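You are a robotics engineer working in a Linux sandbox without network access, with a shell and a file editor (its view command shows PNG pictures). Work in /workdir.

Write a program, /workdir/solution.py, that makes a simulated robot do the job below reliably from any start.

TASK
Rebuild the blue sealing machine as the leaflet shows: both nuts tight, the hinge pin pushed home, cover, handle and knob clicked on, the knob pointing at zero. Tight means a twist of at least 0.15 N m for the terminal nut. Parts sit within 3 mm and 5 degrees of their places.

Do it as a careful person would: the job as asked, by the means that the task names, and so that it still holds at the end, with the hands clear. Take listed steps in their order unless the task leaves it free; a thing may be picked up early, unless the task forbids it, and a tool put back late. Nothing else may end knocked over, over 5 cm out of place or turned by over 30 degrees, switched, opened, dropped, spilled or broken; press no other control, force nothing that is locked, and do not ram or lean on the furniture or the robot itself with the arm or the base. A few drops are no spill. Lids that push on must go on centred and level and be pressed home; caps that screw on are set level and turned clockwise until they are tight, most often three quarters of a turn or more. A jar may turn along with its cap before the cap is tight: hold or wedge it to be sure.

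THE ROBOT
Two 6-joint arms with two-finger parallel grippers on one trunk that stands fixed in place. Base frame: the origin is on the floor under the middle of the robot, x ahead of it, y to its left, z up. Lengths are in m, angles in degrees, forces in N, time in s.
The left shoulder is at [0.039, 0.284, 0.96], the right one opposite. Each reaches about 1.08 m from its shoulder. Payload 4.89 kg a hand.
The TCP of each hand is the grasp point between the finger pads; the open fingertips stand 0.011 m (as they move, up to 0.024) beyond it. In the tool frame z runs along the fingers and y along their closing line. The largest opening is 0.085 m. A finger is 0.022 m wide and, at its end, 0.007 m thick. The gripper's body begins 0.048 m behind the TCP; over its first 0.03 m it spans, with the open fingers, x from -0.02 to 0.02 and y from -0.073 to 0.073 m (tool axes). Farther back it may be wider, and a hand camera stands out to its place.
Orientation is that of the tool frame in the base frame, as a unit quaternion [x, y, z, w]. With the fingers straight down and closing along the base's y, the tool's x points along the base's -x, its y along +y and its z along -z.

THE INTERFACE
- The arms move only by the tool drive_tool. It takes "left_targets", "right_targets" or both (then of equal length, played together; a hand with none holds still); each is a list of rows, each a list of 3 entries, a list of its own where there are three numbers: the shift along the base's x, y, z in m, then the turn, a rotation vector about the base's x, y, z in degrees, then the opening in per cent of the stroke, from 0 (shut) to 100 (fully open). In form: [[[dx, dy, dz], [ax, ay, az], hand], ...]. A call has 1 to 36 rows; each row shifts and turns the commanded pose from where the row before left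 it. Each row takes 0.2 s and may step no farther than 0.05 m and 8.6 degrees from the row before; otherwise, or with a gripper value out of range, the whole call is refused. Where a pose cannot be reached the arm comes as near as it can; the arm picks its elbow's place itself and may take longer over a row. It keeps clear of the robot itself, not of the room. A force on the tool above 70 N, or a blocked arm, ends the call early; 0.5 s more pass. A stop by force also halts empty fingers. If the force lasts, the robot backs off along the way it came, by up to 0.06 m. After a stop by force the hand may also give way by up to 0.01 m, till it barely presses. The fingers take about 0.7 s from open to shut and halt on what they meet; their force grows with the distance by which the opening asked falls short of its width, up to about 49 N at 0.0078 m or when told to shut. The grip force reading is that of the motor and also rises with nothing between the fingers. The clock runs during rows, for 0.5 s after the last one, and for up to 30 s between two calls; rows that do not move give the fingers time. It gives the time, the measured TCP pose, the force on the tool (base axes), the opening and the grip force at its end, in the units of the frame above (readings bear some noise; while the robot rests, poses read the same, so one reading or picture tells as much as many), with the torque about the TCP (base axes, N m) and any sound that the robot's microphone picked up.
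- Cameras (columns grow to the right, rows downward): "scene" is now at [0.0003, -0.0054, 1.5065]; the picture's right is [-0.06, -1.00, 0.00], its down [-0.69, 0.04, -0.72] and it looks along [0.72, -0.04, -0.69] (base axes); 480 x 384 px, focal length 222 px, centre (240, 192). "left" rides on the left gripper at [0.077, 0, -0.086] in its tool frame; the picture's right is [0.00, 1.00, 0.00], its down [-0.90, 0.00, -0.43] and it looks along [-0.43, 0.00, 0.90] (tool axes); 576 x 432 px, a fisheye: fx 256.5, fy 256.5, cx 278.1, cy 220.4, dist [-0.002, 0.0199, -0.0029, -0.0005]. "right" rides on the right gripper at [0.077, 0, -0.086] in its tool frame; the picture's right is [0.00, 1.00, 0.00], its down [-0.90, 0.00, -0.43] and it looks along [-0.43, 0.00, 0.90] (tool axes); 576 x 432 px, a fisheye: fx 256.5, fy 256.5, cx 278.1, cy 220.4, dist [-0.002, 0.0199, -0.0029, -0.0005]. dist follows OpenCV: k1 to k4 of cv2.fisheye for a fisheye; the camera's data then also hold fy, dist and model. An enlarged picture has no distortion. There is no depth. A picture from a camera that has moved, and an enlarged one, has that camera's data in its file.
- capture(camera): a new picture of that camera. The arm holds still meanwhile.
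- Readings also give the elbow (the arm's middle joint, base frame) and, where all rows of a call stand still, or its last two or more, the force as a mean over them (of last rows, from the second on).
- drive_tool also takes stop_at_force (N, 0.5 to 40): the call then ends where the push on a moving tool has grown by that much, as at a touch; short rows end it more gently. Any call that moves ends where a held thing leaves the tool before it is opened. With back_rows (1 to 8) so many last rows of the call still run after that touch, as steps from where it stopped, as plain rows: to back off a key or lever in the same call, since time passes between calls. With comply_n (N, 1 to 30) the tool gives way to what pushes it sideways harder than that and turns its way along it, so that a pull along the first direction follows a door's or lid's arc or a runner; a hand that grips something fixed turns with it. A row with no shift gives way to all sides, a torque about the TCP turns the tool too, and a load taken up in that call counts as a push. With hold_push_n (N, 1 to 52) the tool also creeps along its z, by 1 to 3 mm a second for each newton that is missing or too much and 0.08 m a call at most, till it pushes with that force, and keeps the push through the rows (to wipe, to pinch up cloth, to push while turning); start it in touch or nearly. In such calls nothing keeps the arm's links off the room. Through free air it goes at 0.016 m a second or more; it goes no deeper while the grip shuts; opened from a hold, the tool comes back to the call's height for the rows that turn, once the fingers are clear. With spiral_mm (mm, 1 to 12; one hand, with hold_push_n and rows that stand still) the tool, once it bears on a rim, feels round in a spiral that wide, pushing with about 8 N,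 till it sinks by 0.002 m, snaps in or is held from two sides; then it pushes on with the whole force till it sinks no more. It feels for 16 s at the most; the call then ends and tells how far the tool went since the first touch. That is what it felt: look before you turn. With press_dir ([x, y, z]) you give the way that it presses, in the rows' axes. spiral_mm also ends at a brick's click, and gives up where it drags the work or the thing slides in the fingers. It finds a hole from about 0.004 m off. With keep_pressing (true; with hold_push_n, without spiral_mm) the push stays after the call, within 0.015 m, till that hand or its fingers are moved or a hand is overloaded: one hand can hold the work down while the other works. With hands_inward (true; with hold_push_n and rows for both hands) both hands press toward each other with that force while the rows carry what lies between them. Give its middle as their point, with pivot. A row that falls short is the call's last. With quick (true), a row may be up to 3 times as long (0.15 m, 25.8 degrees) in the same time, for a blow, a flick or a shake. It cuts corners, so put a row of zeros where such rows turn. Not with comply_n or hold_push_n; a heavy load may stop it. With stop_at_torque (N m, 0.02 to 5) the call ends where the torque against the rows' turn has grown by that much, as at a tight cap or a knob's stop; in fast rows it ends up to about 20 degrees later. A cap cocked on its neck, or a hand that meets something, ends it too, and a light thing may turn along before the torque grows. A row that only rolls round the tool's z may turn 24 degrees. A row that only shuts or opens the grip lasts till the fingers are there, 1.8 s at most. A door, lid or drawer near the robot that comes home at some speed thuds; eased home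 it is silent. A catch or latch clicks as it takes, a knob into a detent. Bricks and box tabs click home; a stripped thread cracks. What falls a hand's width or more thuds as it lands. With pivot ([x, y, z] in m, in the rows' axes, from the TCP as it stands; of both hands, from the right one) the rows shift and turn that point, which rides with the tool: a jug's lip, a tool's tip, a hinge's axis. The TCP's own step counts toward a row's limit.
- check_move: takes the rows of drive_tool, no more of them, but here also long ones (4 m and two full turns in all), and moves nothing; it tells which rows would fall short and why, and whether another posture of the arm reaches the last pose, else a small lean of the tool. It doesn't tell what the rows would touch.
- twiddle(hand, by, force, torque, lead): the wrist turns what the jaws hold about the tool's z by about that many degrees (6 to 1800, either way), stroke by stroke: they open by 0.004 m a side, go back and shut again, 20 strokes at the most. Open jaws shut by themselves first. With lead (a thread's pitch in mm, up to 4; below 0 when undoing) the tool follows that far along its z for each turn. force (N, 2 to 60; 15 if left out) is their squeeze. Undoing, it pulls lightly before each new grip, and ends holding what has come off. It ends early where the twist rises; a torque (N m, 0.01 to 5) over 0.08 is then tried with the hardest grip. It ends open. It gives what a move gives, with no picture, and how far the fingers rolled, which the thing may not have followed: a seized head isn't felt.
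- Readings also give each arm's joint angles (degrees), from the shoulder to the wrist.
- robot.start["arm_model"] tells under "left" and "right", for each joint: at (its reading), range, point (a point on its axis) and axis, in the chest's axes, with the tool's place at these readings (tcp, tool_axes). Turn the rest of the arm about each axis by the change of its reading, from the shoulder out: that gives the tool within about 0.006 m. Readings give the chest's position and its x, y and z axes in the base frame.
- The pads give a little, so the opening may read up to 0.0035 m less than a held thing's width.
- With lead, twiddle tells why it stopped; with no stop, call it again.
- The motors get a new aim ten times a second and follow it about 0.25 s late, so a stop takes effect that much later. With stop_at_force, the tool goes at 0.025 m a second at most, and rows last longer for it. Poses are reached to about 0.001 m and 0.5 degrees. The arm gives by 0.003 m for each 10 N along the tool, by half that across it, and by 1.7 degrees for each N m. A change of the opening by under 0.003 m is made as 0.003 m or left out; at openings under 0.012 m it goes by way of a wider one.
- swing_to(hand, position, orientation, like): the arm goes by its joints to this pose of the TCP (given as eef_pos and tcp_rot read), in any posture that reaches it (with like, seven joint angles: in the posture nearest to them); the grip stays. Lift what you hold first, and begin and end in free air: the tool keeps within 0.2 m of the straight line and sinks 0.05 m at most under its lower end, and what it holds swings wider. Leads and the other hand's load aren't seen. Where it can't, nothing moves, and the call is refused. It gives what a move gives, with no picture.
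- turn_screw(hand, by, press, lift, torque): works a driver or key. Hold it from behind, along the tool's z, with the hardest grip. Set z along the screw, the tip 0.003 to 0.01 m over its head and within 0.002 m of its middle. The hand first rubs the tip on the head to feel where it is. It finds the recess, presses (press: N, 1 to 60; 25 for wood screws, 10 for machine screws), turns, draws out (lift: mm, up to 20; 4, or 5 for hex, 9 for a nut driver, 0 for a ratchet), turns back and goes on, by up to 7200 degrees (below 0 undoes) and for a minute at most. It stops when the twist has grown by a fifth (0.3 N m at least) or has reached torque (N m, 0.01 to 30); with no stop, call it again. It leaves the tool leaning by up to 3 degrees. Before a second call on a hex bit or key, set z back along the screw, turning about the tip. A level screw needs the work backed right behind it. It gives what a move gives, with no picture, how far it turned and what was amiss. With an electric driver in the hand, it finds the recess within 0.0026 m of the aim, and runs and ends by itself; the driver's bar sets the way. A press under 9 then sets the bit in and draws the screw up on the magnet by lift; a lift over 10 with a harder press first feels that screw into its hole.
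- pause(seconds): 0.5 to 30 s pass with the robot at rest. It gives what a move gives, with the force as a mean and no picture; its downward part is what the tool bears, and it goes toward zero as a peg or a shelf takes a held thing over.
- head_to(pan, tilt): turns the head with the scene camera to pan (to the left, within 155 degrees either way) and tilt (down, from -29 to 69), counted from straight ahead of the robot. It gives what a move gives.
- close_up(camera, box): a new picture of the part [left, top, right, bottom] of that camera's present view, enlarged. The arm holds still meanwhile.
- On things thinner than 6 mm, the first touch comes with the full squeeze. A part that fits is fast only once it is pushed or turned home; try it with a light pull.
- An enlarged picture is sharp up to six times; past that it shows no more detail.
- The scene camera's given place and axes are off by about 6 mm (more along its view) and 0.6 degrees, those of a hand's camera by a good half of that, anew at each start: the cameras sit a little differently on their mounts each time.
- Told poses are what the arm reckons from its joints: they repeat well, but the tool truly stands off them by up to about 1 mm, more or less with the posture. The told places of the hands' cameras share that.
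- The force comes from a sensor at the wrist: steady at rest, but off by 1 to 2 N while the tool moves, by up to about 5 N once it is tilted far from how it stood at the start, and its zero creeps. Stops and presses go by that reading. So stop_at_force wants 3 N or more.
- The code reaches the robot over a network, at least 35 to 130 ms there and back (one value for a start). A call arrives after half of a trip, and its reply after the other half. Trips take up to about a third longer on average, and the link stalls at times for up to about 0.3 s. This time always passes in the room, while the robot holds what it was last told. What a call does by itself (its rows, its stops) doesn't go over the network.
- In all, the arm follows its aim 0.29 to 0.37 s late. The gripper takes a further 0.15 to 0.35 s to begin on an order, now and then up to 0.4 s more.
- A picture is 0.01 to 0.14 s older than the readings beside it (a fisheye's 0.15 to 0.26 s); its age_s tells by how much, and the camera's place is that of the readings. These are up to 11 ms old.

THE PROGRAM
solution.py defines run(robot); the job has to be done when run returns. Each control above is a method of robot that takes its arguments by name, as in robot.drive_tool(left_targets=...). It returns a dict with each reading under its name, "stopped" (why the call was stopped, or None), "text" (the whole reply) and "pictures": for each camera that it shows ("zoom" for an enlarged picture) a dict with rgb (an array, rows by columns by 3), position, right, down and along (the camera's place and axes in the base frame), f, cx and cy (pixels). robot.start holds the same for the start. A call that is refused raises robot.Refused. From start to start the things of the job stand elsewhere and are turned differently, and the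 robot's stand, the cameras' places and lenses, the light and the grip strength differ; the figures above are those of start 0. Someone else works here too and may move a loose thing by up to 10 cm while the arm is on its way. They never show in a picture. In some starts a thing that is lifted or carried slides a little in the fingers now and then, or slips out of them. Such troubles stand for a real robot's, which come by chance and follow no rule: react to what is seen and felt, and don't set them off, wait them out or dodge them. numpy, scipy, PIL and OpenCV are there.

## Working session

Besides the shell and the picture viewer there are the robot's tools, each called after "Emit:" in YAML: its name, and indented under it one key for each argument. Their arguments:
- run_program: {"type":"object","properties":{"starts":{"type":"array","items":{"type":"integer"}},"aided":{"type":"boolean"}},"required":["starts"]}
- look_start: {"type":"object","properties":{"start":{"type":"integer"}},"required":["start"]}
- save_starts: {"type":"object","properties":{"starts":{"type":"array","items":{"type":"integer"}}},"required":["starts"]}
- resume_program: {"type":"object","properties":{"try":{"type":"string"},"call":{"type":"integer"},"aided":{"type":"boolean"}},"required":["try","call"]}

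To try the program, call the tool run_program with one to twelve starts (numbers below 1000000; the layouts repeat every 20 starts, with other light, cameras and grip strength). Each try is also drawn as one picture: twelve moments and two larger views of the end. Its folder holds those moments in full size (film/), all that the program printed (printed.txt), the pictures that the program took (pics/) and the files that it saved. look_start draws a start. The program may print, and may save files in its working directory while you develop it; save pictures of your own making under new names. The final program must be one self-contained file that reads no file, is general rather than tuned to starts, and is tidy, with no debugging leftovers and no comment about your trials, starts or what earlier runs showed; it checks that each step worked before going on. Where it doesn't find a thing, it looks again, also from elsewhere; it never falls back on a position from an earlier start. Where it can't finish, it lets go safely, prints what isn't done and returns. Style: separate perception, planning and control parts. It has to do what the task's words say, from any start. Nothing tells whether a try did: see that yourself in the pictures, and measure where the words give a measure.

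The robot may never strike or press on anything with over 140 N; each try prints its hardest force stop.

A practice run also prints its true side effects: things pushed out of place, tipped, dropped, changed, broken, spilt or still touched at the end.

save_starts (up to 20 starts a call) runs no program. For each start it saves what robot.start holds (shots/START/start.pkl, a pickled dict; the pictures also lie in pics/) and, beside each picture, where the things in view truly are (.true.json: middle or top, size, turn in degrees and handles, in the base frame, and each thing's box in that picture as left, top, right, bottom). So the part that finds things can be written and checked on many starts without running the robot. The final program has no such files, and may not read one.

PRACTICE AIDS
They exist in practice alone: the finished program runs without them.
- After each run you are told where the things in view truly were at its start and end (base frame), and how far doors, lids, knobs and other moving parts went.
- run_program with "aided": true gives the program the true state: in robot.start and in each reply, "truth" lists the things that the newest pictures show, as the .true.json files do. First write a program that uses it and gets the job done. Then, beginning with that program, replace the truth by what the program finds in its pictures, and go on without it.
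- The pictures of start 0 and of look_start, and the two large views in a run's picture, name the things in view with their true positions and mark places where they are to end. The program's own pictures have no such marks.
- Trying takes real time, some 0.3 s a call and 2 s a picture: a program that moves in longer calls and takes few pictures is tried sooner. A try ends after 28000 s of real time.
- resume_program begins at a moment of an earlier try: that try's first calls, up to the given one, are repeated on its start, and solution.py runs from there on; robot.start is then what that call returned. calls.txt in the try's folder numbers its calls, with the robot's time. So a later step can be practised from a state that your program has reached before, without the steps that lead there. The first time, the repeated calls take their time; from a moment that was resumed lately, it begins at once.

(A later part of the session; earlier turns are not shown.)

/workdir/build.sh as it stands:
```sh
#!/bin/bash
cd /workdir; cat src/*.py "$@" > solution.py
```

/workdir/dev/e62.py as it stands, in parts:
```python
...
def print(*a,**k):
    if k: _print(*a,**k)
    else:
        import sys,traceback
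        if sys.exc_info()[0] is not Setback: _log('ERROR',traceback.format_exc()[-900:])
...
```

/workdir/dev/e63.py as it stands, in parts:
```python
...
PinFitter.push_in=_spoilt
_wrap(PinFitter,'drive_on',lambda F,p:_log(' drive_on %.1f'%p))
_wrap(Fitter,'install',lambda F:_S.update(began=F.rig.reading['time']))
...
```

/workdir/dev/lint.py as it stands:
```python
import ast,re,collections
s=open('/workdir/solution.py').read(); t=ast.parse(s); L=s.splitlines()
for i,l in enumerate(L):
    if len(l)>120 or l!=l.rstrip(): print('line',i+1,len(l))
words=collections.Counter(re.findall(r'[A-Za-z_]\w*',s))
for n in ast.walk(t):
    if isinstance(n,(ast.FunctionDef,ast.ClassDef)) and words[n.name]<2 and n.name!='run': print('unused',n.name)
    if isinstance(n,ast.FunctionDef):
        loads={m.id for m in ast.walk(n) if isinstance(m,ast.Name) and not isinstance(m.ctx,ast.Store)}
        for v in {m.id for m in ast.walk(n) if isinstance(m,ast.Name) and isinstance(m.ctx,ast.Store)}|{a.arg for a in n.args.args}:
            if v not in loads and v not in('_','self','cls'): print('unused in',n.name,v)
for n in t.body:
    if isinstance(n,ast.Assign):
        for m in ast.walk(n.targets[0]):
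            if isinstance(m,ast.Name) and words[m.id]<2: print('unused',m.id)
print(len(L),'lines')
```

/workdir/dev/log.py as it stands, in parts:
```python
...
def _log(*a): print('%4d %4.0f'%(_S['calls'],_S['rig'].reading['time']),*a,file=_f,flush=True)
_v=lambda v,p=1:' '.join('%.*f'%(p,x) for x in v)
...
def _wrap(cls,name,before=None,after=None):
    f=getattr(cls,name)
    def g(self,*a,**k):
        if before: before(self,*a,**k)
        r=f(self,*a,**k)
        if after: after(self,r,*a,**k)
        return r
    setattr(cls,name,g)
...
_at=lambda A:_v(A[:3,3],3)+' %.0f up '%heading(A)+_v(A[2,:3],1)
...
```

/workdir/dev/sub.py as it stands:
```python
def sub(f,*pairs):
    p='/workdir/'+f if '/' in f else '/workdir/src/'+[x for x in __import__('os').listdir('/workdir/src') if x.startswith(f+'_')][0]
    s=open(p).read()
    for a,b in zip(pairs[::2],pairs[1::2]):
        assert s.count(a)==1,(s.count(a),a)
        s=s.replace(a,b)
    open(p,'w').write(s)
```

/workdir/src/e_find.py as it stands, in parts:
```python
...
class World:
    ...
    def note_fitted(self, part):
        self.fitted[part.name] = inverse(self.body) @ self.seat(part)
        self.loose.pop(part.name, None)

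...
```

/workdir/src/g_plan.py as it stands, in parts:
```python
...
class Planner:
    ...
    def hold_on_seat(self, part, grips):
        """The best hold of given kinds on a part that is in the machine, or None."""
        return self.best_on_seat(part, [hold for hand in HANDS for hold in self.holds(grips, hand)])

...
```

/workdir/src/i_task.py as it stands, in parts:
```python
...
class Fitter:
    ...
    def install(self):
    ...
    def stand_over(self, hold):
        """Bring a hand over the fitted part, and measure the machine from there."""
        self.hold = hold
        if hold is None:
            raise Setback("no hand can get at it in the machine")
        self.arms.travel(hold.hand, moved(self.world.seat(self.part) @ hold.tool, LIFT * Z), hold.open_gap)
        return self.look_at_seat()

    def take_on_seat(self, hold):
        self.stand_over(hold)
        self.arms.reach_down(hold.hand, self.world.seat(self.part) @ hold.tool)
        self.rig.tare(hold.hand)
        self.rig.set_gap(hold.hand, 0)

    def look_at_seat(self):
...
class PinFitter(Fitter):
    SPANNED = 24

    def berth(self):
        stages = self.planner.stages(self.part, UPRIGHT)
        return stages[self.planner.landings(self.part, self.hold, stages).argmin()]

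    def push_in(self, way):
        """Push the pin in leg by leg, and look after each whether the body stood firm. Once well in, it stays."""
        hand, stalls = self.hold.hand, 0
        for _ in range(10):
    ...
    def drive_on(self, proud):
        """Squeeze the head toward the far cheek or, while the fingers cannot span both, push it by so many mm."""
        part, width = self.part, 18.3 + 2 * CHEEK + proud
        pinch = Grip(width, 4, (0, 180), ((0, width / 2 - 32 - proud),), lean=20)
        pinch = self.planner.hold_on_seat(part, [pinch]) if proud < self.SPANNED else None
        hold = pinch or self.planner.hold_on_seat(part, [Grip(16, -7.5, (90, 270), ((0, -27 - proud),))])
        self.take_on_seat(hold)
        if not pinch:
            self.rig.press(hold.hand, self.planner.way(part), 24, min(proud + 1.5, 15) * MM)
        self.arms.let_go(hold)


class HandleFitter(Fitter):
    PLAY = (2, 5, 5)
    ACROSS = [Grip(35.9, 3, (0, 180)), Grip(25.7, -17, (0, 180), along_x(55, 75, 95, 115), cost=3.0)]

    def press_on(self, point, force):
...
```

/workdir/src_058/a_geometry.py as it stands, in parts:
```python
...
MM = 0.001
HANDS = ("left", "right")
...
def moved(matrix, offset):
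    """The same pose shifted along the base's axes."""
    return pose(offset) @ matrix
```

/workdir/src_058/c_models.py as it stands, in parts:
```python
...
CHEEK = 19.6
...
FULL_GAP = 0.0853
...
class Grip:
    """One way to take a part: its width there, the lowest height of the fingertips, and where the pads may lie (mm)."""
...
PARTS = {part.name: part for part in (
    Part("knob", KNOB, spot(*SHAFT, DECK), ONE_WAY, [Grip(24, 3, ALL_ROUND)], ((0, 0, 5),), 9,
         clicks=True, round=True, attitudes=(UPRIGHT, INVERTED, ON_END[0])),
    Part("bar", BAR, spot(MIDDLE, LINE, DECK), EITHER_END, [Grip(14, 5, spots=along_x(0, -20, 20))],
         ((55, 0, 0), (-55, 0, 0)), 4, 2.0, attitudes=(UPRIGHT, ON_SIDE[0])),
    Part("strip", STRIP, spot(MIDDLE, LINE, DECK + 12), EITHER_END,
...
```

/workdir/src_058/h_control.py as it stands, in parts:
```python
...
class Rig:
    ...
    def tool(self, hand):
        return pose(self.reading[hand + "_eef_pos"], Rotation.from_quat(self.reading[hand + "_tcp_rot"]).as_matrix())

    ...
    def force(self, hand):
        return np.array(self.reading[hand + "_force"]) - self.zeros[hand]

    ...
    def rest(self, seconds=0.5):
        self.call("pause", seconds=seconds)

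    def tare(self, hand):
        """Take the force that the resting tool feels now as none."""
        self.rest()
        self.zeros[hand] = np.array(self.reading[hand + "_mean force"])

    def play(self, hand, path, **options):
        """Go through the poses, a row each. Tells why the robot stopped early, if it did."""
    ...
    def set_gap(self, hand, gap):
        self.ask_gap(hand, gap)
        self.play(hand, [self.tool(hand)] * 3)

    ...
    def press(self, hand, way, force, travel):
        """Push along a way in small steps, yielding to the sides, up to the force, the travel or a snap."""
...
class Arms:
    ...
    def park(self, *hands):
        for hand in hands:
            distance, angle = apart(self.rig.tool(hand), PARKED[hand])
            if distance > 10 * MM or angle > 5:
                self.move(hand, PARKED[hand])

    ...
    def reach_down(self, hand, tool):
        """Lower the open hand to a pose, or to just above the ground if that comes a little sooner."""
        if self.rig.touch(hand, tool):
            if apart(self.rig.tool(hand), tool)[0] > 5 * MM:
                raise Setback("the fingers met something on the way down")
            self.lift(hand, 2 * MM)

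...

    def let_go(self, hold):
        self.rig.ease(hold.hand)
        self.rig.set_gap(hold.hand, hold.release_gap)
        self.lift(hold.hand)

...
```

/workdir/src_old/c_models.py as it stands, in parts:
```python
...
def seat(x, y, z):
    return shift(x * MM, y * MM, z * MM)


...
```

Emit:
run_program:
  starts: [24,41,45,49,51,52,53,55,56,59,60,47]
  aided: true

```text
start 24: the program ran to its end; ended at 1243 s after 725 calls; force stops 0; side effects: none; picture: runs/059_start24/film.png
truly, at the start (base frame, m): sealing machine body middle [0.771, -0.118, 0.781], turned -93.0 degrees; insulating bar middle [0.636, 0.211, 0.736], turned 87.0 degrees; heating strip middle [0.646, 0.033, 0.748], turned -97.0 degrees; pressing arm middle [0.645, -0.296, 0.751], turned -88.0 degrees; hinge pin middle [0.754, -0.322, 0.755], turned -89.0 degrees; terminal nut middle [0.868, 0.179, 0.736], turned -97.0 degrees; terminal nut middle [0.786, 0.122, 0.736], turned -111.0 degrees; strip cover middle [0.726, 0.207, 0.738], turned -114.0 degrees; arm handle middle [0.955, 0.151, 0.737], turned -104.0 degrees; timer knob middle [0.796, -0.413, 0.738], turned 5.0 degrees; strip rest middle [0.646, 0.033, 0.738], turned -97.0 degrees; year block middle [0.646, -0.537, 0.753], turned -95.0 degrees; pin rest middle [0.754, -0.323, 0.743], turned -89.0 degrees; day block middle [0.701, -0.542, 0.753], turned -95.0 degrees; month block middle [0.641, -0.592, 0.753], turned -95.0 degrees; month block middle [0.696, -0.597, 0.753], turned -95.0 degrees
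truly, at the end (base frame, m): sealing machine body middle [0.769, -0.118, 0.781], turned -94.0 degrees; heating strip middle [0.786, -0.092, 0.793], turned 86.0 degrees; pressing arm middle [0.784, -0.119, 0.816], turned -94.0 degrees; hinge pin middle [0.771, -0.229, 0.822], turned -94.0 degrees; terminal nut middle [0.792, -0.01, 0.802], turned -141.0 degrees; strip cover middle [0.786, -0.092, 0.787], turned 86.0 degrees; arm handle middle [0.789, -0.033, 0.838], turned -93.0 degrees; timer knob middle [0.74, -0.086, 0.787], turned -95.0 degrees
bar: dropped

start 41: the program ran to its end; ended at 1166 s after 660 calls; force stops 0; side effects: none; picture: runs/059_start41/film.png
truly, at the start (base frame, m): sealing machine body middle [0.793, -0.069, 0.781], turned -94.0 degrees; insulating bar middle [0.614, 0.182, 0.736], turned -96.0 degrees; heating strip middle [0.676, 0.0, 0.748], turned -94.0 degrees; pressing arm middle [0.681, -0.349, 0.751], turned 115.0 degrees; hinge pin middle [0.819, -0.278, 0.755], turned -93.0 degrees; terminal nut middle [0.786, 0.238, 0.736], turned -85.0 degrees; terminal nut middle [0.832, 0.133, 0.736], turned 68.0 degrees; strip cover middle [0.675, 0.167, 0.738], turned -70.0 degrees; arm handle middle [0.983, 0.229, 0.737], turned 174.0 degrees; timer knob middle [0.824, -0.339, 0.738], turned 103.0 degrees; strip rest middle [0.676, 0.0, 0.738], turned -94.0 degrees; pin rest middle [0.819, -0.278, 0.743], turned -93.0 degrees
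truly, at the end (base frame, m): sealing machine body middle [0.783, -0.071, 0.781], turned -96.0 degrees; heating strip middle [0.802, -0.046, 0.793], turned -96.0 degrees; pressing arm middle [0.8, -0.072, 0.816], turned -97.0 degrees; hinge pin middle [0.781, -0.182, 0.822], turned -97.0 degrees; terminal nut middle [0.811, 0.036, 0.802], turned 70.0 degrees; strip cover middle [0.802, -0.046, 0.787], turned 84.0 degrees; arm handle middle [0.81, 0.013, 0.838], turned 83.0 degrees; timer knob middle [0.756, -0.038, 0.787], turned -97.0 degrees
second nut: dropped

start 45: the program ran to its end; ended at 1618 s after 857 calls; force stops 0; side effects: none; picture: runs/059_start45/film.png
truly, at the start (base frame, m): sealing machine body middle [0.812, -0.002, 0.781], turned 84.0 degrees; insulating bar middle [0.645, -0.019, 0.736], turned -106.0 degrees; heating strip middle [0.712, 0.001, 0.748], turned -97.0 degrees; pressing arm middle [0.686, -0.235, 0.751], turned -90.0 degrees; hinge pin middle [0.792, -0.25, 0.755], turned -125.0 degrees; terminal nut middle [0.869, 0.301, 0.736], turned 38.0 degrees; terminal nut middle [0.927, 0.179, 0.736], turned 85.0 degrees; strip cover middle [0.806, 0.246, 0.738], turned -86.0 degrees; arm handle middle [0.947, 0.247, 0.737], turned -106.0 degrees; timer knob middle [0.825, -0.388, 0.738], turned 168.0 degrees; pin rest middle [0.791, -0.251, 0.743], turned -125.0 degrees; year block middle [0.702, -0.479, 0.753], turned -96.0 degrees; day block middle [0.757, -0.485, 0.753], turned -96.0 degrees; month block middle [0.696, -0.534, 0.753], turned -96.0 degrees; month block middle [0.751, -0.54, 0.753], turned -96.0 degrees; type board middle [0.723, -0.537, 0.734], turned -96.0 degrees
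truly, at the end (base frame, m): sealing machine body middle [0.812, -0.002, 0.781], turned 83.0 degrees; heating strip middle [0.794, -0.026, 0.793], turned -97.0 degrees; pressing arm middle [0.796, -0.001, 0.816], turned 83.0 degrees; hinge pin middle [0.816, 0.108, 0.822], turned 83.0 degrees; terminal nut middle [0.803, 0.055, 0.802], turned 110.0 degrees; terminal nut middle [0.783, -0.109, 0.802], turned 175.0 degrees; strip cover middle [0.793, -0.027, 0.787], turned 83.0 degrees; arm handle middle [0.785, -0.086, 0.838], turned -97.0 degrees; timer knob middle [0.839, -0.036, 0.787], turned 83.0 degrees
first nut: the left arm was stopped (stopped in row 4 (left hand): the held thing left the tool; the commanded pose is now the measured one)
first nut: dropped
first nut: what the fingers hold is not loose

start 49: the program ran to its end; ended at 1462 s after 935 calls; force stops 0; side effects: none; picture: runs/059_start49/film.png
truly, at the start (base frame, m): sealing machine body middle [0.799, -0.035, 0.781], turned -44.0 degrees; insulating bar middle [0.491, 0.088, 0.736], turned -28.0 degrees; heating strip middle [0.689, -0.069, 0.748], turned -49.0 degrees; pressing arm middle [0.835, -0.251, 0.751], turned -46.0 degrees; hinge pin middle [0.944, -0.151, 0.755], turned -52.0 degrees; terminal nut middle [0.711, 0.161, 0.736], turned -40.0 degrees; terminal nut middle [0.67, 0.191, 0.736], turned 158.0 degrees; strip cover middle [0.551, 0.167, 0.738], turned -47.0 degrees; arm handle middle [0.73, 0.278, 0.737], turned 175.0 degrees; timer knob middle [1.002, -0.216, 0.738], turned 173.0 degrees; strip rest middle [0.689, -0.069, 0.738], turned -49.0 degrees
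truly, at the end (base frame, m): sealing machine body middle [0.722, -0.099, 0.781], turned -90.0 degrees; heating strip middle [0.738, -0.072, 0.793], turned 90.0 degrees; pressing arm middle [0.739, -0.098, 0.816], turned -90.0 degrees; hinge pin middle [0.732, -0.209, 0.822], turned -90.0 degrees; terminal nut middle [0.738, 0.011, 0.802], turned 86.0 degrees; strip cover middle [0.738, -0.072, 0.787], turned 90.0 degrees; arm handle middle [0.739, -0.012, 0.838], turned 90.0 degrees; timer knob middle [0.691, -0.069, 0.787], turned -90.0 degrees
first nut: dropped
pin: it is not home
pin: it is not home
pin: the machine is not made out under the hand
pin: it is not home

start 51: the program ran to its end; ended at 1402 s after 843 calls; force stops 0; side effects: none; picture: runs/059_start51/film.png
truly, at the start (base frame, m): sealing machine body middle [0.882, -0.09, 0.781], turned -100.0 degrees; insulating bar middle [0.975, 0.245, 0.736], turned -25.0 degrees; heating strip middle [0.751, -0.017, 0.748], turned -86.0 degrees; pressing arm middle [0.724, -0.264, 0.751], turned -76.0 degrees; hinge pin middle [0.864, -0.302, 0.755], turned -116.0 degrees; terminal nut middle [0.879, 0.147, 0.736], turned 63.0 degrees; terminal nut middle [0.834, 0.097, 0.736], turned 86.0 degrees; strip cover middle [0.791, 0.214, 0.738], turned -20.0 degrees; arm handle middle [0.952, 0.131, 0.737], turned -94.0 degrees; timer knob middle [0.796, -0.419, 0.738], turned 174.0 degrees; year block middle [0.778, -0.527, 0.753], turned -94.0 degrees; month block middle [0.774, -0.582, 0.753], turned -94.0 degrees; day block middle [0.833, -0.531, 0.753], turned -94.0 degrees; pin rest middle [0.863, -0.303, 0.743], turned -116.0 degrees; month block middle [0.829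, -0.586, 0.753], turned -94.0 degrees; type board middle [0.802, -0.584, 0.734], turned -94.0 degrees
truly, at the end (base frame, m): sealing machine body middle [0.88, -0.094, 0.781], turned -100.0 degrees; insulating bar middle [0.9, -0.069, 0.785], turned 80.0 degrees; heating strip middle [0.9, -0.07, 0.793], turned -100.0 degrees; pressing arm middle [0.897, -0.096, 0.816], turned -100.0 degrees; hinge pin middle [0.871, -0.204, 0.822], turned -100.0 degrees; terminal nut middle [0.914, 0.012, 0.802], turned 35.0 degrees; terminal nut middle [0.887, -0.152, 0.802], turned 21.0 degrees; strip cover middle [0.9, -0.07, 0.787], turned 80.0 degrees; arm handle middle [0.912, -0.011, 0.838], turned -100.0 degrees; timer knob middle [0.855, -0.059, 0.787], turned -99.0 degrees
pin: it is not home
handle: dropped

start 52: the program ran to its end; ended at 1261 s after 727 calls; force stops 0; side effects: none; picture: runs/059_start52/film.png
truly, at the start (base frame, m): sealing machine body middle [0.778, -0.14, 0.781], turned 88.0 degrees; insulating bar middle [0.619, -0.01, 0.736], turned 90.0 degrees; heating strip middle [0.674, -0.082, 0.748], turned -89.0 degrees; pressing arm middle [0.662, -0.351, 0.751], turned -88.0 degrees; hinge pin middle [0.838, -0.352, 0.755], turned -89.0 degrees; terminal nut middle [0.803, 0.066, 0.736], turned -91.0 degrees; terminal nut middle [0.8, 0.14, 0.736], turned 78.0 degrees; strip cover middle [0.701, 0.088, 0.738], turned 167.0 degrees; arm handle middle [0.767, 0.208, 0.737], turned 118.0 degrees; timer knob middle [0.858, -0.415, 0.738], turned 4.0 degrees; year block middle [0.732, -0.566, 0.753], turned -88.0 degrees; pin rest middle [0.838, -0.353, 0.743], turned -89.0 degrees; day block middle [0.787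, -0.564, 0.753], turned -88.0 degrees; month block middle [0.733, -0.621, 0.753], turned -88.0 degrees; strip rest middle [0.674, -0.082, 0.738], turned -89.0 degrees; month block middle [0.788, -0.619, 0.753], turned -88.0 degrees
truly, at the end (base frame, m): sealing machine body middle [0.778, -0.14, 0.781], turned 87.0 degrees; pressing arm middle [0.762, -0.141, 0.816], turned 87.0 degrees; terminal nut middle [0.757, -0.249, 0.802], turned -152.0 degrees; strip cover middle [0.761, -0.166, 0.787], turned 87.0 degrees; arm handle middle [0.758, -0.226, 0.838], turned -93.0 degrees; timer knob middle [0.808, -0.171, 0.787], turned 88.0 degrees
first nut: dropped

start 53: the program ran to its end; ended at 1251 s after 740 calls; force stops 0; side effects: none; picture: runs/059_start53/film.png
truly, at the start (base frame, m): sealing machine body middle [0.872, -0.082, 0.781], turned -92.0 degrees; insulating bar middle [0.72, 0.21, 0.736], turned -82.0 degrees; heating strip middle [0.749, -0.05, 0.748], turned -91.0 degrees; pressing arm middle [0.745, -0.29, 0.751], turned 84.0 degrees; hinge pin middle [0.92, -0.258, 0.755], turned -86.0 degrees; terminal nut middle [0.91, 0.174, 0.736], turned -39.0 degrees; terminal nut middle [0.708, 0.078, 0.736], turned 121.0 degrees; strip cover middle [0.843, 0.233, 0.738], turned -88.0 degrees; arm handle middle [1.016, 0.239, 0.737], turned -121.0 degrees; timer knob middle [0.98, -0.374, 0.738], turned 35.0 degrees; strip rest middle [0.749, -0.05, 0.738], turned -91.0 degrees; year block middle [0.839, -0.514, 0.753], turned -85.0 degrees
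truly, at the end (base frame, m): sealing machine body middle [0.876, -0.083, 0.781], turned -91.0 degrees; insulating bar middle [0.892, -0.057, 0.785], turned -91.0 degrees; heating strip middle [0.893, -0.056, 0.793], turned -91.0 degrees; pressing arm middle [0.892, -0.083, 0.816], turned -91.0 degrees; hinge pin middle [0.883, -0.194, 0.822], turned -92.0 degrees; terminal nut middle [0.894, 0.026, 0.802], turned -88.0 degrees; terminal nut middle [0.89, -0.14, 0.802], turned 86.0 degrees; strip cover middle [0.892, -0.057, 0.787], turned -91.0 degrees; arm handle middle [0.893, 0.003, 0.838], turned -90.0 degrees; timer knob middle [0.845, -0.053, 0.787], turned -91.0 degrees
knob: dropped
strip: the right arm was stopped (stopped in row 4 (right hand): the held thing left the tool; the commanded pose is now the measured one)

start 55: the program ran to its end; ended at 1366 s after 803 calls; force stops 0; side effects: none; picture: runs/059_start55/film.png
truly, at the start (base frame, m): sealing machine body middle [0.847, -0.008, 0.781], turned -94.0 degrees; insulating bar middle [0.698, 0.201, 0.736], turned 95.0 degrees; heating strip middle [0.722, 0.033, 0.748], turned -113.0 degrees; pressing arm middle [0.71, -0.213, 0.751], turned 72.0 degrees; hinge pin middle [0.819, -0.189, 0.755], turned -86.0 degrees; terminal nut middle [0.965, 0.246, 0.736], turned -66.0 degrees; terminal nut middle [0.788, 0.207, 0.736], turned 164.0 degrees; strip cover middle [0.84, 0.26, 0.738], turned -89.0 degrees; arm handle middle [0.894, 0.237, 0.737], turned 85.0 degrees; timer knob middle [0.899, -0.289, 0.738], turned -106.0 degrees; year block middle [0.731, -0.452, 0.753], turned -94.0 degrees; pin rest middle [0.819, -0.189, 0.743], turned -86.0 degrees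; day block middle [0.786, -0.455, 0.753], turned -94.0 degrees; month block middle [0.728, -0.506, 0.753], turned -94.0 degrees; strip rest middle [0.722, 0.033, 0.738], turned -113.0 degrees
truly, at the end (base frame, m): sealing machine body middle [0.835, -0.008, 0.781], turned -99.0 degrees; heating strip middle [0.855, 0.016, 0.793], turned 81.0 degrees; pressing arm middle [0.851, -0.01, 0.816], turned -99.0 degrees; hinge pin middle [0.828, -0.119, 0.822], turned -98.0 degrees; terminal nut middle [0.867, 0.098, 0.802], turned -131.0 degrees; strip cover middle [0.855, 0.016, 0.787], turned 81.0 degrees; arm handle middle [0.864, 0.075, 0.838], turned 82.0 degrees; timer knob middle [0.809, 0.026, 0.787], turned -99.0 degrees
knob: dropped

start 56: the program ran to its end; ended at 1508 s after 878 calls; force stops 0; side effects: none; picture: runs/059_start56/film.png
truly, at the start (base frame, m): sealing machine body middle [0.86, 0.032, 0.781], turned -91.0 degrees; insulating bar middle [0.744, 0.228, 0.736], turned -178.0 degrees; heating strip middle [0.722, 0.044, 0.748], turned -94.0 degrees; pressing arm middle [0.743, -0.206, 0.751], turned -98.0 degrees; hinge pin middle [0.836, -0.221, 0.755], turned -111.0 degrees; terminal nut middle [0.898, 0.361, 0.736], turned 93.0 degrees; terminal nut middle [0.892, 0.258, 0.736], turned 123.0 degrees; strip cover middle [0.78, 0.319, 0.738], turned -69.0 degrees; arm handle middle [1.009, 0.336, 0.737], turned -148.0 degrees; timer knob middle [1.005, -0.229, 0.738], turned -136.0 degrees
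truly, at the end (base frame, m): sealing machine body middle [0.83, 0.026, 0.781], turned -103.0 degrees; insulating bar middle [0.851, 0.049, 0.785], turned 77.0 degrees; heating strip middle [0.851, 0.048, 0.793], turned 77.0 degrees; pressing arm middle [0.846, 0.023, 0.816], turned -103.0 degrees; hinge pin middle [0.814, -0.084, 0.822], turned -103.0 degrees; terminal nut middle [0.833, -0.032, 0.802], turned 48.0 degrees; terminal nut middle [0.871, 0.129, 0.802], turned 38.0 degrees; strip cover middle [0.852, 0.049, 0.787], turned 77.0 degrees; arm handle middle [0.865, 0.107, 0.838], turned -102.0 degrees; timer knob middle [0.807, 0.062, 0.787], turned -104.0 degrees
knob: dropped
pin: it is not home

start 59: the program ran to its end; ended at 1111 s after 642 calls; force stops 0; side effects: none; picture: runs/059_start59/film.png
truly, at the start (base frame, m): sealing machine body middle [0.849, -0.072, 0.781], turned -99.0 degrees; insulating bar middle [0.691, 0.187, 0.736], turned -96.0 degrees; heating strip middle [0.728, -0.017, 0.748], turned -83.0 degrees; pressing arm middle [0.704, -0.254, 0.751], turned -113.0 degrees; hinge pin middle [0.828, -0.25, 0.755], turned -97.0 degrees; terminal nut middle [0.75, 0.136, 0.736], turned -144.0 degrees; terminal nut middle [0.905, 0.092, 0.736], turned -162.0 degrees; strip cover middle [0.763, 0.23, 0.738], turned 92.0 degrees; arm handle middle [0.885, 0.201, 0.737], turned -91.0 degrees; timer knob middle [0.859, -0.351, 0.738], turned 11.0 degrees; pin rest middle [0.828, -0.251, 0.743], turned -97.0 degrees; year block middle [0.727, -0.52, 0.753], turned -96.0 degrees; day block middle [0.782, -0.526, 0.753], turned -96.0 degrees; month block middle [0.722, -0.575, 0.753], turned -96.0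 degrees; month block middle [0.777, -0.581, 0.753], turned -96.0 degrees; type board middle [0.749, -0.578, 0.734], turned -96.0 degrees
truly, at the end (base frame, m): sealing machine body middle [0.838, -0.075, 0.781], turned -103.0 degrees; insulating bar middle [0.859, -0.052, 0.785], turned -103.0 degrees; heating strip middle [0.859, -0.052, 0.793], turned 77.0 degrees; pressing arm middle [0.854, -0.077, 0.816], turned -103.0 degrees; hinge pin middle [0.823, -0.184, 0.822], turned -103.0 degrees; terminal nut middle [0.878, 0.029, 0.802], turned 157.0 degrees; terminal nut middle [0.842, -0.133, 0.802], turned -155.0 degrees; strip cover middle [0.86, -0.052, 0.787], turned 77.0 degrees; arm handle middle [0.874, 0.006, 0.838], turned -102.0 degrees; timer knob middle [0.814, -0.039, 0.787], turned -103.0 degrees
knob: dropped

start 60: the program ran to its end; ended at 1099 s after 658 calls; force stops 0; side effects: none; picture: runs/059_start60/film.png
truly, at the start (base frame, m): sealing machine body middle [0.792, -0.039, 0.781], turned -85.0 degrees; insulating bar middle [0.679, 0.139, 0.736], turned -93.0 degrees; heating strip middle [0.66, -0.048, 0.748], turned -93.0 degrees; pressing arm middle [0.7, -0.304, 0.751], turned -88.0 degrees; hinge pin middle [0.777, -0.258, 0.755], turned -110.0 degrees; terminal nut middle [0.802, 0.303, 0.736], turned -9.0 degrees; terminal nut middle [0.795, 0.145, 0.736], turned 72.0 degrees; strip cover middle [0.715, 0.279, 0.738], turned -115.0 degrees; arm handle middle [0.886, 0.225, 0.737], turned 77.0 degrees; timer knob middle [0.914, -0.321, 0.738], turned -123.0 degrees; strip rest middle [0.66, -0.048, 0.738], turned -93.0 degrees; pin rest middle [0.777, -0.259, 0.743], turned -110.0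 degrees; year block middle [0.735, -0.487, 0.753], turned -89.0 degrees
truly, at the end (base frame, m): sealing machine body middle [0.784, -0.044, 0.781], turned -88.0 degrees; heating strip middle [0.799, -0.017, 0.793], turned -88.0 degrees; pressing arm middle [0.8, -0.043, 0.816], turned -88.0 degrees; hinge pin middle [0.797, -0.154, 0.822], turned -88.0 degrees; terminal nut middle [0.796, 0.066, 0.802], turned -82.0 degrees; strip cover middle [0.799, -0.017, 0.787], turned 92.0 degrees; arm handle middle [0.797, 0.043, 0.838], turned -88.0 degrees; timer knob middle [0.752, -0.015, 0.787], turned -88.0 degrees
knob: dropped

start 47: the program ran to its end; ended at 1240 s after 693 calls; force stops 0; side effects: none; picture: runs/059_start47/film.png
truly, at the start (base frame, m): sealing machine body middle [0.774, 0.154, 0.781], turned -85.0 degrees; insulating bar middle [0.699, 0.381, 0.736], turned -64.0 degrees; heating strip middle [0.648, 0.194, 0.748], turned -98.0 degrees; pressing arm middle [0.697, -0.121, 0.751], turned -76.0 degrees; hinge pin middle [0.786, -0.022, 0.755], turned -84.0 degrees; terminal nut middle [0.776, 0.395, 0.736], turned -101.0 degrees; terminal nut middle [0.794, 0.353, 0.736], turned 117.0 degrees; strip cover middle [0.713, 0.482, 0.738], turned 3.0 degrees; arm handle middle [0.866, 0.442, 0.737], turned 129.0 degrees; timer knob middle [1.011, -0.106, 0.738], turned -176.0 degrees; strip rest middle [0.648, 0.194, 0.738], turned -98.0 degrees; pin rest middle [0.786, -0.023, 0.743], turned -84.0 degrees; year block middle [0.766, -0.303, 0.753], turned -83.0 degrees; day block middle [0.821, -0.296, 0.753], turned -83.0 degrees
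truly, at the end (base frame, m): sealing machine body middle [0.777, 0.149, 0.781], turned -84.0 degrees; heating strip middle [0.789, 0.178, 0.793], turned 96.0 degrees; pressing arm middle [0.792, 0.151, 0.816], turned -84.0 degrees; hinge pin middle [0.797, 0.04, 0.822], turned -84.0 degrees; terminal nut middle [0.798, 0.095, 0.802], turned 155.0 degrees; terminal nut middle [0.781, 0.26, 0.802], turned 19.0 degrees; strip cover middle [0.79, 0.178, 0.787], turned -84.0 degrees; arm handle middle [0.783, 0.237, 0.838], turned 96.0 degrees; timer knob middle [0.743, 0.176, 0.787], turned -84.0 degrees
knob: dropped
```

```bash
cd /workdir; cp -r src src_059; for r in 24 41 45 47 49 51 52 53 55 56 59 60; do echo $r: $(grep -h "SPOIL\|drive_on" runs/059_start$r/log.txt | cut -c11- | sed 's/drive_on//' | tr '\n' ' '); done; awk '/===== pin/,/===== handle/' runs/059_start49/log.txt | grep -A52 SPOIL | cut -c1-120
```

```text
24: SPOIL left 25.8 bind False 24.5 10.2
41: SPOIL left 25.1 bind True 22.6 18.4
45: SPOIL left 26.2 bind False 25.7 10.7
47: SPOIL left 27.1 bind True 7.9
49: SPOIL left 22.3 bind True 20.1 19.8 19.5 19.3 19.0 19.6 19.6 18.8 18.9 19.3 18.8 18.2 17.8 18.5 7.9
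51: SPOIL left 24.4 bind True 20.1 12.1 12.4 12.1 12.3 12.4
52: SPOIL left 29.1 bind False 28.0 12.6
53: SPOIL left 32.7 bind True 28.4 14.2
55: SPOIL left 32.6 bind False 32.9 17.3 9.9
56: SPOIL left 26.2 bind True 23.0 20.4 19.9 18.6 16.6
59: SPOIL left 26.4 bind True 23.6 16.8
60: SPOIL left 31.7 bind True 23.1 16.2
 565  970 SPOIL left 22.3 bind True
 567  972       1.8 -20.5 0.1 0.0 0.1 7.0 F -7 -6 2 M -0.11 0.16 0.00 gap 16.1
 568  972       2.3 -18.4 -0.0 -0.3 0.2 7.1 F -7 -6 1 M -0.08 0.15 0.01 gap 16.1
 569  973       2.1 -16.2 -0.1 -0.6 0.2 7.1 F -7 -6 -0 M -0.14 0.14 0.00 gap 16.1
 570  974       2.4 -14.5 0.2 -0.4 0.2 7.2 F -7 -5 -0 M -0.15 0.20 0.06 gap 16.1
 571  975       2.6 -13.6 0.2 -0.5 0.1 7.0 F -7 -6 1 M -0.12 0.12 0.02 gap 16.1
 573  976    f076_machine d 1.3 4.4 1.0 -0.0 -0.1 0.1 sup 0.64 n 88
 574  977        F -4 -3 -1 M -0.12 0.12 0.00 gap 16.1
 575  978        F -2 -3 -0 M -0.14 0.09 -0.07 gap 16.1
 576  979        F -2 -3 -0 M -0.17 0.11 -0.08 gap 16.1
 577  980        F -0 -1 -1 M -0.06 0.10 -0.09 gap 16.1
 583  984    f077_machine d -0.2 -0.4 -0.7 0.2 -0.1 1.4 sup 0.77 n 322
 583  984    f078_fitted d 1.1 -3.1 -0.3 0.0 -0.0 5.7 sup 0.91 n 156
 583  984    f079_fitted d 1.1 -3.1 -0.3 0.0 -0.0 5.7 sup 0.91 n 156
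 583  984  drive_on 20.1
 589  993    f080_machine d 0.2 -0.6 -0.4 0.2 -0.0 0.3 sup 0.75 n 308
 593 1001        F 5 5 6 M -0.31 0.05 -0.89 gap 40.0
 594 1002        F 0 2 3 M 0.13 -0.01 -0.86 gap 40.0
 595 1003        F 0 3 3 M -0.13 0.11 -1.00 gap 40.0
 596 1004        F 2 4 1 M -0.37 0.15 -1.07 gap 40.0
 597 1005        F 0 1 2 M -0.47 0.18 -1.25 gap 40.0
 603 1009    f081_machine d -6.4 -4.2 -1.5 0.0 0.0 -0.2 sup 0.09 n 286
 603 1009    f082_machine d 2.2 -8.6 0.1 0.2 0.0 -4.0 sup 0.80 n 338
 603 1009    f083_fitted d 0.4 -2.8 -0.9 0.0 0.0 2.5 sup 0.77 n 106
 603 1009    f084_fitted d 0.4 -2.8 -0.9 0.0 0.0 2.5 sup 0.77 n 106
 603 1009  drive_on 19.8
 609 1021    f085_machine d -0.3 0.2 0.0 -0.0 0.0 -0.2 sup 0.65 n 392
 613 1029        F 8 6 6 M -0.14 0.12 -0.69 gap 40.0
 614 1030        F 4 3 2 M -0.02 0.07 -0.73 gap 40.0
 615 1031        F 1 2 3 M 0.14 0.05 -0.75 gap 40.0
 616 1032        F 0 1 3 M -0.20 0.25 -0.87 gap 40.0
 622 1036    f086_machine d -5.3 0.7 1.0 -0.0 -0.1 -0.1 sup 0.09 n 373
 622 1036    f087_machine d 1.5 -8.0 0.4 0.1 0.1 -3.7 sup 0.70 n 378
 622 1036    f088_fitted d 0.5 -2.5 -1.1 0.0 0.0 3.3 sup 0.81 n 102
 622 1036    f089_fitted d 0.5 -2.5 -1.1 0.0 0.0 3.3 sup 0.81 n 102
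 622 1036  drive_on 19.5
 628 1048    f090_machine d 0.2 -0.5 -0.5 0.1 -0.0 0.1 sup 0.67 n 291
 632 1056        F 9 6 5 M -0.22 0.13 -0.71 gap 40.0
 633 1057        F 4 2 4 M 0.02 0.08 -0.69 gap 40.0
 634 1058        F 4 2 2 M 0.06 0.03 -0.72 gap 40.0
 635 1059        F 1 3 2 M -0.45 0.28 -0.96 gap 40.0
 636 1060        F 1 0 1 M 0.06 0.07 -0.81 gap 40.0
 642 1064    f091_machine d 3.2 -4.9 3.0 0.0 -0.0 -0.0 sup 0.17 n 308
 642 1064    f092_machine d 1.8 -7.1 -0.3 0.1 -0.0 -3.7 sup 0.75 n 340
 642 1064    f093_fitted d 0.1 -2.3 -0.8 0.0 -0.0 -0.4 sup 0.62 n 111
 642 1064    f094_fitted d 0.1 -2.3 -0.8 0.0 -0.0 -0.4 sup 0.62 n 111
 642 1064  drive_on 19.3
 647 1070    f095_machine d 0.1 0.3 -0.1 0.3 -0.1 0.1 sup 0.76 n 307
 651 1078        F 8 6 4 M -0.23 0.17 -0.80 gap 40.0
 652 1079        F 7 4 2 M -0.29 0.20 -0.71 gap 40.0
 653 1080        F 2 0 4 M 0.18 0.01 -0.87 gap 40.0
 654 1081        F 2 1 3 M -0.22 0.19 -1.00 gap 40.0
 655 1082        F -0 0 1 M 0.28 -0.08 -0.91 gap 40.0
```

```bash
cd /workdir && grep -n "CHEEK" src/c_models.py | head -3; grep -n "def fingertip" -A5 src/c_models.py | head -8; python3 - <<'E'
exec(open('/workdir/dev/sub.py').read())
sub('i','''    def take_on_seat(self, hold):
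        self.stand_over(hold)
        self.arms.reach_down(hold.hand, self.world.seat(self.part) @ hold.tool)
        self.rig.tare(hold.hand)
        self.rig.set_gap(hold.hand, 0)
''','''    def take_on_seat(self, hold, gap=0.0):
        self.stand_over(hold)
        self.arms.reach_down(hold.hand, self.world.seat(self.part) @ hold.tool)
        self.rig.tare(hold.hand)
        self.rig.set_gap(hold.hand, gap)
''','''        """Squeeze the head toward the far cheek or, while the fingers cannot span both, push it by so many mm."""
        part, width = self.part, 18.3 + 2 * CHEEK + proud
        pinch = Grip(width, 4, (0, 180), ((0, width / 2 - 32 - proud),), lean=20)
        pinch = self.planner.hold_on_seat(part, [pinch]) if proud < self.SPANNED else None
        hold = pinch or self.planner.hold_on_seat(part, [Grip(16, -7.5, (90, 270), ((0, -27 - proud),))])
        self.take_on_seat(hold)
        if not pinch:
            self.rig.press(hold.hand, self.planner.way(part), 24, min(proud + 1.5, 15) * MM)
        self.arms.let_go(hold)
''','''        """Squeeze the head toward the far cheek or, while the fingers cannot span both, push it by so many mm.

        For the last stretch the fingers take only the head's rim, and let the pin's tip pass beneath them.
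        """
        part, way, width = self.part, self.planner.way(self.part), 18.3 + 2 * CHEEK + proud
        pinch = Grip(width, 4 if proud < self.LAST_STRETCH else -4, (0, 180), ((0, width / 2 - 32 - proud),), lean=20)
        pinch = self.planner.hold_on_seat(part, [pinch]) if proud < self.SPANNED else None
        if pinch:
            self.take_on_seat(pinch, pinch.width)
            self.arms.squeeze(pinch, way, (proud + 5) * MM)
        else:
            self.take_on_seat(self.planner.hold_on_seat(part, [Grip(16, -7.5, (90, 270), ((0, -27 - proud),))]))
            self.rig.press(self.hold.hand, way, 24, min(proud + 1.5, 15) * MM)
        self.arms.let_go(self.hold)
''','SPANNED = 24\n','SPANNED, LAST_STRETCH = 24, 10\n')
sub('h','''    def let_go(self, hold):''','''    def squeeze(self, hold, way, by):
        """Shut the fingers bit by bit, and follow along a way, so that the foremost finger stays where it is."""
        start = self.rig.tool(hold.hand)
        for gap in np.linspace(hold.width, hold.width - by, int(by / (3.2 * MM)) + 1)[1:]:
            self.rig.set_gap(hold.hand, gap)
            self.rig.play(hold.hand, [moved(start, (hold.width - self.rig.gap(hold.hand)) / 2 * way)])

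    def let_go(self, hold):''')
E
./build.sh && python3 dev/lint.py; awk '/===== first/,/===== second/' runs/059_start45/log.txt | grep -B14 -A8 "tug" | cut -c1-170 | head -60; grep -n "Rig,'play'\|Rig,'call'\|'ease'\|'press'" dev/log.py | cut -c1-200
```

```text
10:CHEEK = 19.6
30:    *(box((97.0, 128.8), span(LINE, 13.56, CHEEK, s), (DECK - 2, 103.0), "blue", 0.5) for s in SIDES),
33:    *(rod(HINGE[0], span(LINE, CHEEK - 0.05, CHEEK + 0.05, s), HINGE[1], 6.8, "hole") for s in SIDES),
108:def fingertip(gap):
109-    """How far the fingertips stand beyond the TCP; their links swing on an arc."""
110-    return np.sqrt(0.0575 ** 2 - (0.037 - (FULL_GAP - gap) / 2) ** 2) - 0.0327
111-
112-
113-def finger_pads(gap):
--
125:def fingertip_spots(gap):
2879 lines
 153  202    ! drive_tool stopped: stopped in row 4 (left hand): the held thing left the tool; the commanded pose is now the measured one heard: None
 153  202 SETBACK the left arm was stopped (stopped in row 4 (left hand): the held thing left the tool; the commanded pose is now the measured one)
 153  202   TRUE terminal nut 0.869 0.301 0.736 yaw 38.0 tilt 0 z [0.73, 0.743]
 153  202   TRUE terminal nut 0.918 0.180 0.736 yaw 85.0 tilt 0 z [0.73, 0.743]
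 164  232  examine 0.917 0.180 0.729 -> 0.917 0.180 0.729 -4 up 0.0 -0.0 1.0 sup 1.70
 164  232   TRUE terminal nut 0.869 0.301 0.736 yaw 38.0 tilt 0 z [0.73, 0.743]
 164  232   TRUE terminal nut 0.918 0.180 0.736 yaw 85.0 tilt 0 z [0.73, 0.743]
 164  232  plan left lean 20 yaw 0 at 0 0 10 cost 1.0 spare 16 src 0.917 0.180 0.729 -4 up 0.0 -0.0 1.0    first nut
 167  258    f036_loose d 1.6 -0.1 -0.2 -0.0 0.0 -0.0 sup 0.87 n 49
 170  260    f037_loose d 0.1 -0.0 0.2 -0.0 -0.0 -0.0 sup 0.83 n 49
 173  265   shut gap 22.8 force 50
 174  266        F -0 -0 0 M 0.20 -0.01 0.13 gap 22.8
 175  267        F 0 -0 -0 M 0.22 0.02 0.14 gap 22.8
 176  268        F -0 0 -0 M 0.16 0.00 0.11 gap 22.8
 176  268   tug True -0.1 0.4 -0.2
 179  276 DROP 11/20
 181  276 SETBACK dropped
 181  276   TRUE terminal nut 0.869 0.301 0.736 yaw 38.0 tilt 0 z [0.73, 0.743]
 181  276   TRUE terminal nut 0.817 0.028 0.791 yaw 24.0 tilt 143 z [0.777, 0.805]
 197  315  examine 0.817 0.031 0.778 -> 0.816 0.027 0.780 -1 up 0.2 -0.1 1.0 sup 1.48
 197  315   TRUE terminal nut 0.817 0.028 0.791 yaw 24.0 tilt 143 z [0.777, 0.805]
 197  315  plan right lean 20 yaw 0 at 0 0 15 cost 5.3 spare 16 src 0.816 0.027 0.780 -1 up 0.2 -0.1 1.0    first nut
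 203  348    f039_loose d 1.6 -3.6 -1.1 -0.0 0.0 0.0 sup 0.59 n 42
 206  350    f040_loose d -0.9 8.3 0.8 -0.0 -0.0 0.0 sup 0.48 n 42
 216  379  examine 0.815 0.028 0.779 -> 0.810 0.029 0.783 -1 up -0.6 0.0 0.8 sup 1.48
 216  379   TRUE terminal nut 0.869 0.301 0.736 yaw 38.0 tilt 0 z [0.73, 0.743]
 216  379   TRUE terminal nut 0.817 0.028 0.791 yaw 24.0 tilt 143 z [0.777, 0.805]
 216  379  plan left lean 30 yaw 0 at 0 0 11 cost 2.2 spare 16 src 0.810 0.029 0.783 -1 up -0.6 0.0 0.8    first nut
 219  404    f042_loose d 0.7 -0.4 -0.4 -0.0 -0.0 -0.0 sup 0.63 n 49
 222  406    f043_loose d 1.5 -1.2 -0.9 -0.0 -0.0 -0.0 sup 0.60 n 48
 225  408    f044_loose d 0.1 -0.4 -0.1 -0.0 -0.0 0.0 sup 0.51 n 48
 228  413   shut gap 22.8 force 50
 229  414        F -0 -1 -1 M -0.02 0.24 -0.05 gap 22.8
 230  415        F 0 -1 -4 M -0.04 0.17 -0.04 gap 22.8
 230  415   tug False 0.0 -0.9 -4.4
 230  415 SETBACK what the fingers hold is not loose
 230  415   TRUE terminal nut 0.869 0.301 0.736 yaw 38.0 tilt 0 z [0.73, 0.743]
 230  415   TRUE terminal nut 0.816 0.027 0.792 yaw 26.0 tilt 142 z [0.778, 0.807]
 235  424    f045_fit_body d 0.1 0.1 0.0 0.0 -0.1 0.1 sup 0.81 n 219
 238  433    f046_fit_body d -0.0 0.0 -0.0 0.0 0.1 0.0 sup 0.78 n 205
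 248  462  examine 0.815 0.026 0.778 -> 0.817 0.026 0.779 2 up -0.0 0.0 1.0 sup 1.37
 248  462   TRUE terminal nut 0.869 0.301 0.736 yaw 38.0 tilt 0 z [0.73, 0.743]
 248  462   TRUE terminal nut 0.816 0.026 0.791 yaw 32.0 tilt 142 z [0.776, 0.806]
--
 255  482  find pin 0.790 -0.250 0.753 -125
 255  482  find second nut 0.871 0.303 0.729 -7
 255  482  drag None from 29.4 -2.0 49.7
 255  482  plan left lean -10 yaw 0 at 0 0 11 cost 2.6 spare 16 src 0.817 0.026 0.779 2 up -0.0 0.0 1.0    first nut
 259  498    f048_loose d -1.7 -0.4 -0.1 -0.0 0.0 -0.0 sup 0.50 n 43
 269  528  examine 0.815 0.026 0.779 -> 0.819 0.026 0.790 159 up 0.0 -0.0 -1.0 sup 1.27
 269  528   TRUE terminal nut 0.869 0.301 0.736 yaw 38.0 tilt 0 z [0.73, 0.743]
 269  528   TRUE terminal nut 0.816 0.026 0.791 yaw 32.0 tilt 142 z [0.776, 0.806]
 269  528  plan left lean 0 yaw 165 at -5 1 5 cost 2.4 spare 16 src 0.819 0.026 0.790 159 up 0.0 -0.0 -1.0 STAGE 0.647 -0.018 0.742 180 up 0.0 -0.0 -1.0 ROUGH  first nut
 276  577   shut gap 22.8 force 50
 277  578        F 0 0 -1 M 0.10 0.09 0.00 gap 22.8
 278  579        F 0 0 -0 M 0.08 0.07 -0.01 gap 22.8
 279  580        F 0 1 -1 M 0.04 0.09 0.01 gap 22.8
 280  581        F 0 1 -1 M 0.04 0.10 0.01 gap 22.8
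 280  581   tug True 0.4 0.6 -0.7
 284  586    f050_held d 0.7 -0.1 0.7 0.0 0.3 0.4 sup 0.36 n 78
49:    if who in ('press','tighten') or _i.stack()[3].function=='~' or _i.stack()[1].function in('ease','press'):
```

```bash
cd /workdir && cat > dev/e77.py <<'E'
rig.rest()
for h in HANDS: rig.openings[h]=100*min(rig.gap(h)/FULL_GAP,1)
_wrap(PinFitter,'drive_on',lambda F,p:_log(' drive_on %.1f'%p,_at(F.world.body)))
_wrap(Rig,'set_gap',None,lambda R,r,h,g:_log('   gap %.1f -> %.1f'%(g/MM,R.gap(h)/MM),_v(R.force(h),0)))
world.note_fitted(PARTS['pin'])
for out in (0,13,22,5,9):
    F=PinFitter(scout,PARTS['pin'])
    if out:
        F.take_on_seat(F.planner.hold_on_seat(F.part,[Grip(16,-7.5,(90,270),((0,-27),))])); rig.press(F.hold.hand,-F.planner.way(F.part),20,out*MM); arms.let_go(F.hold)
    try: F.install()
    except Setback as s: print('gave up',s)
    _log('HOME',_at(world.body))
HandleFitter(scout,PARTS['handle']).install()
arms.park(*HANDS)
E
sed -n 581,584p runs/059_start49/calls.txt; echo "/workdir/runs/059_start49/state_pin.pkl /workdir/dev/e77.py" > resume.txt; ./build.sh dev/log.py
```

```text
581 984.1 s capture
582 984.2 s close_up
583 984.4 s close_up
584 991.2 s drive_tool
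```

Emit:
resume_program:
  try: "059_start49"
  call: 580
  aided: true

```text
start 49: the program ran to its end; ended at 1480 s after 393 calls; force stops 0; side effects: none; picture: runs/060_start49/film.png
truly, at the start (base frame, m): sealing machine body middle [0.799, -0.035, 0.781], turned -44.0 degrees; insulating bar middle [0.491, 0.088, 0.736], turned -28.0 degrees; heating strip middle [0.689, -0.069, 0.748], turned -49.0 degrees; pressing arm middle [0.835, -0.251, 0.751], turned -46.0 degrees; hinge pin middle [0.944, -0.151, 0.755], turned -52.0 degrees; terminal nut middle [0.711, 0.161, 0.736], turned -40.0 degrees; terminal nut middle [0.67, 0.191, 0.736], turned 158.0 degrees; strip cover middle [0.551, 0.167, 0.738], turned -47.0 degrees; arm handle middle [0.73, 0.278, 0.737], turned 175.0 degrees; timer knob middle [1.002, -0.216, 0.738], turned 173.0 degrees; strip rest middle [0.689, -0.069, 0.738], turned -49.0 degrees
truly, at the end (base frame, m): sealing machine body middle [0.799, -0.037, 0.781], turned -44.0 degrees; heating strip middle [0.791, -0.007, 0.793], turned 136.0 degrees; pressing arm middle [0.809, -0.025, 0.816], turned -44.0 degrees; hinge pin middle [0.885, -0.106, 0.822], turned -44.0 degrees; terminal nut middle [0.731, 0.051, 0.802], turned 133.0 degrees; strip cover middle [0.791, -0.007, 0.787], turned 136.0 degrees; arm handle middle [0.747, 0.035, 0.838], turned 136.0 degrees; timer knob middle [0.756, -0.039, 0.787], turned -44.0 degrees
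```

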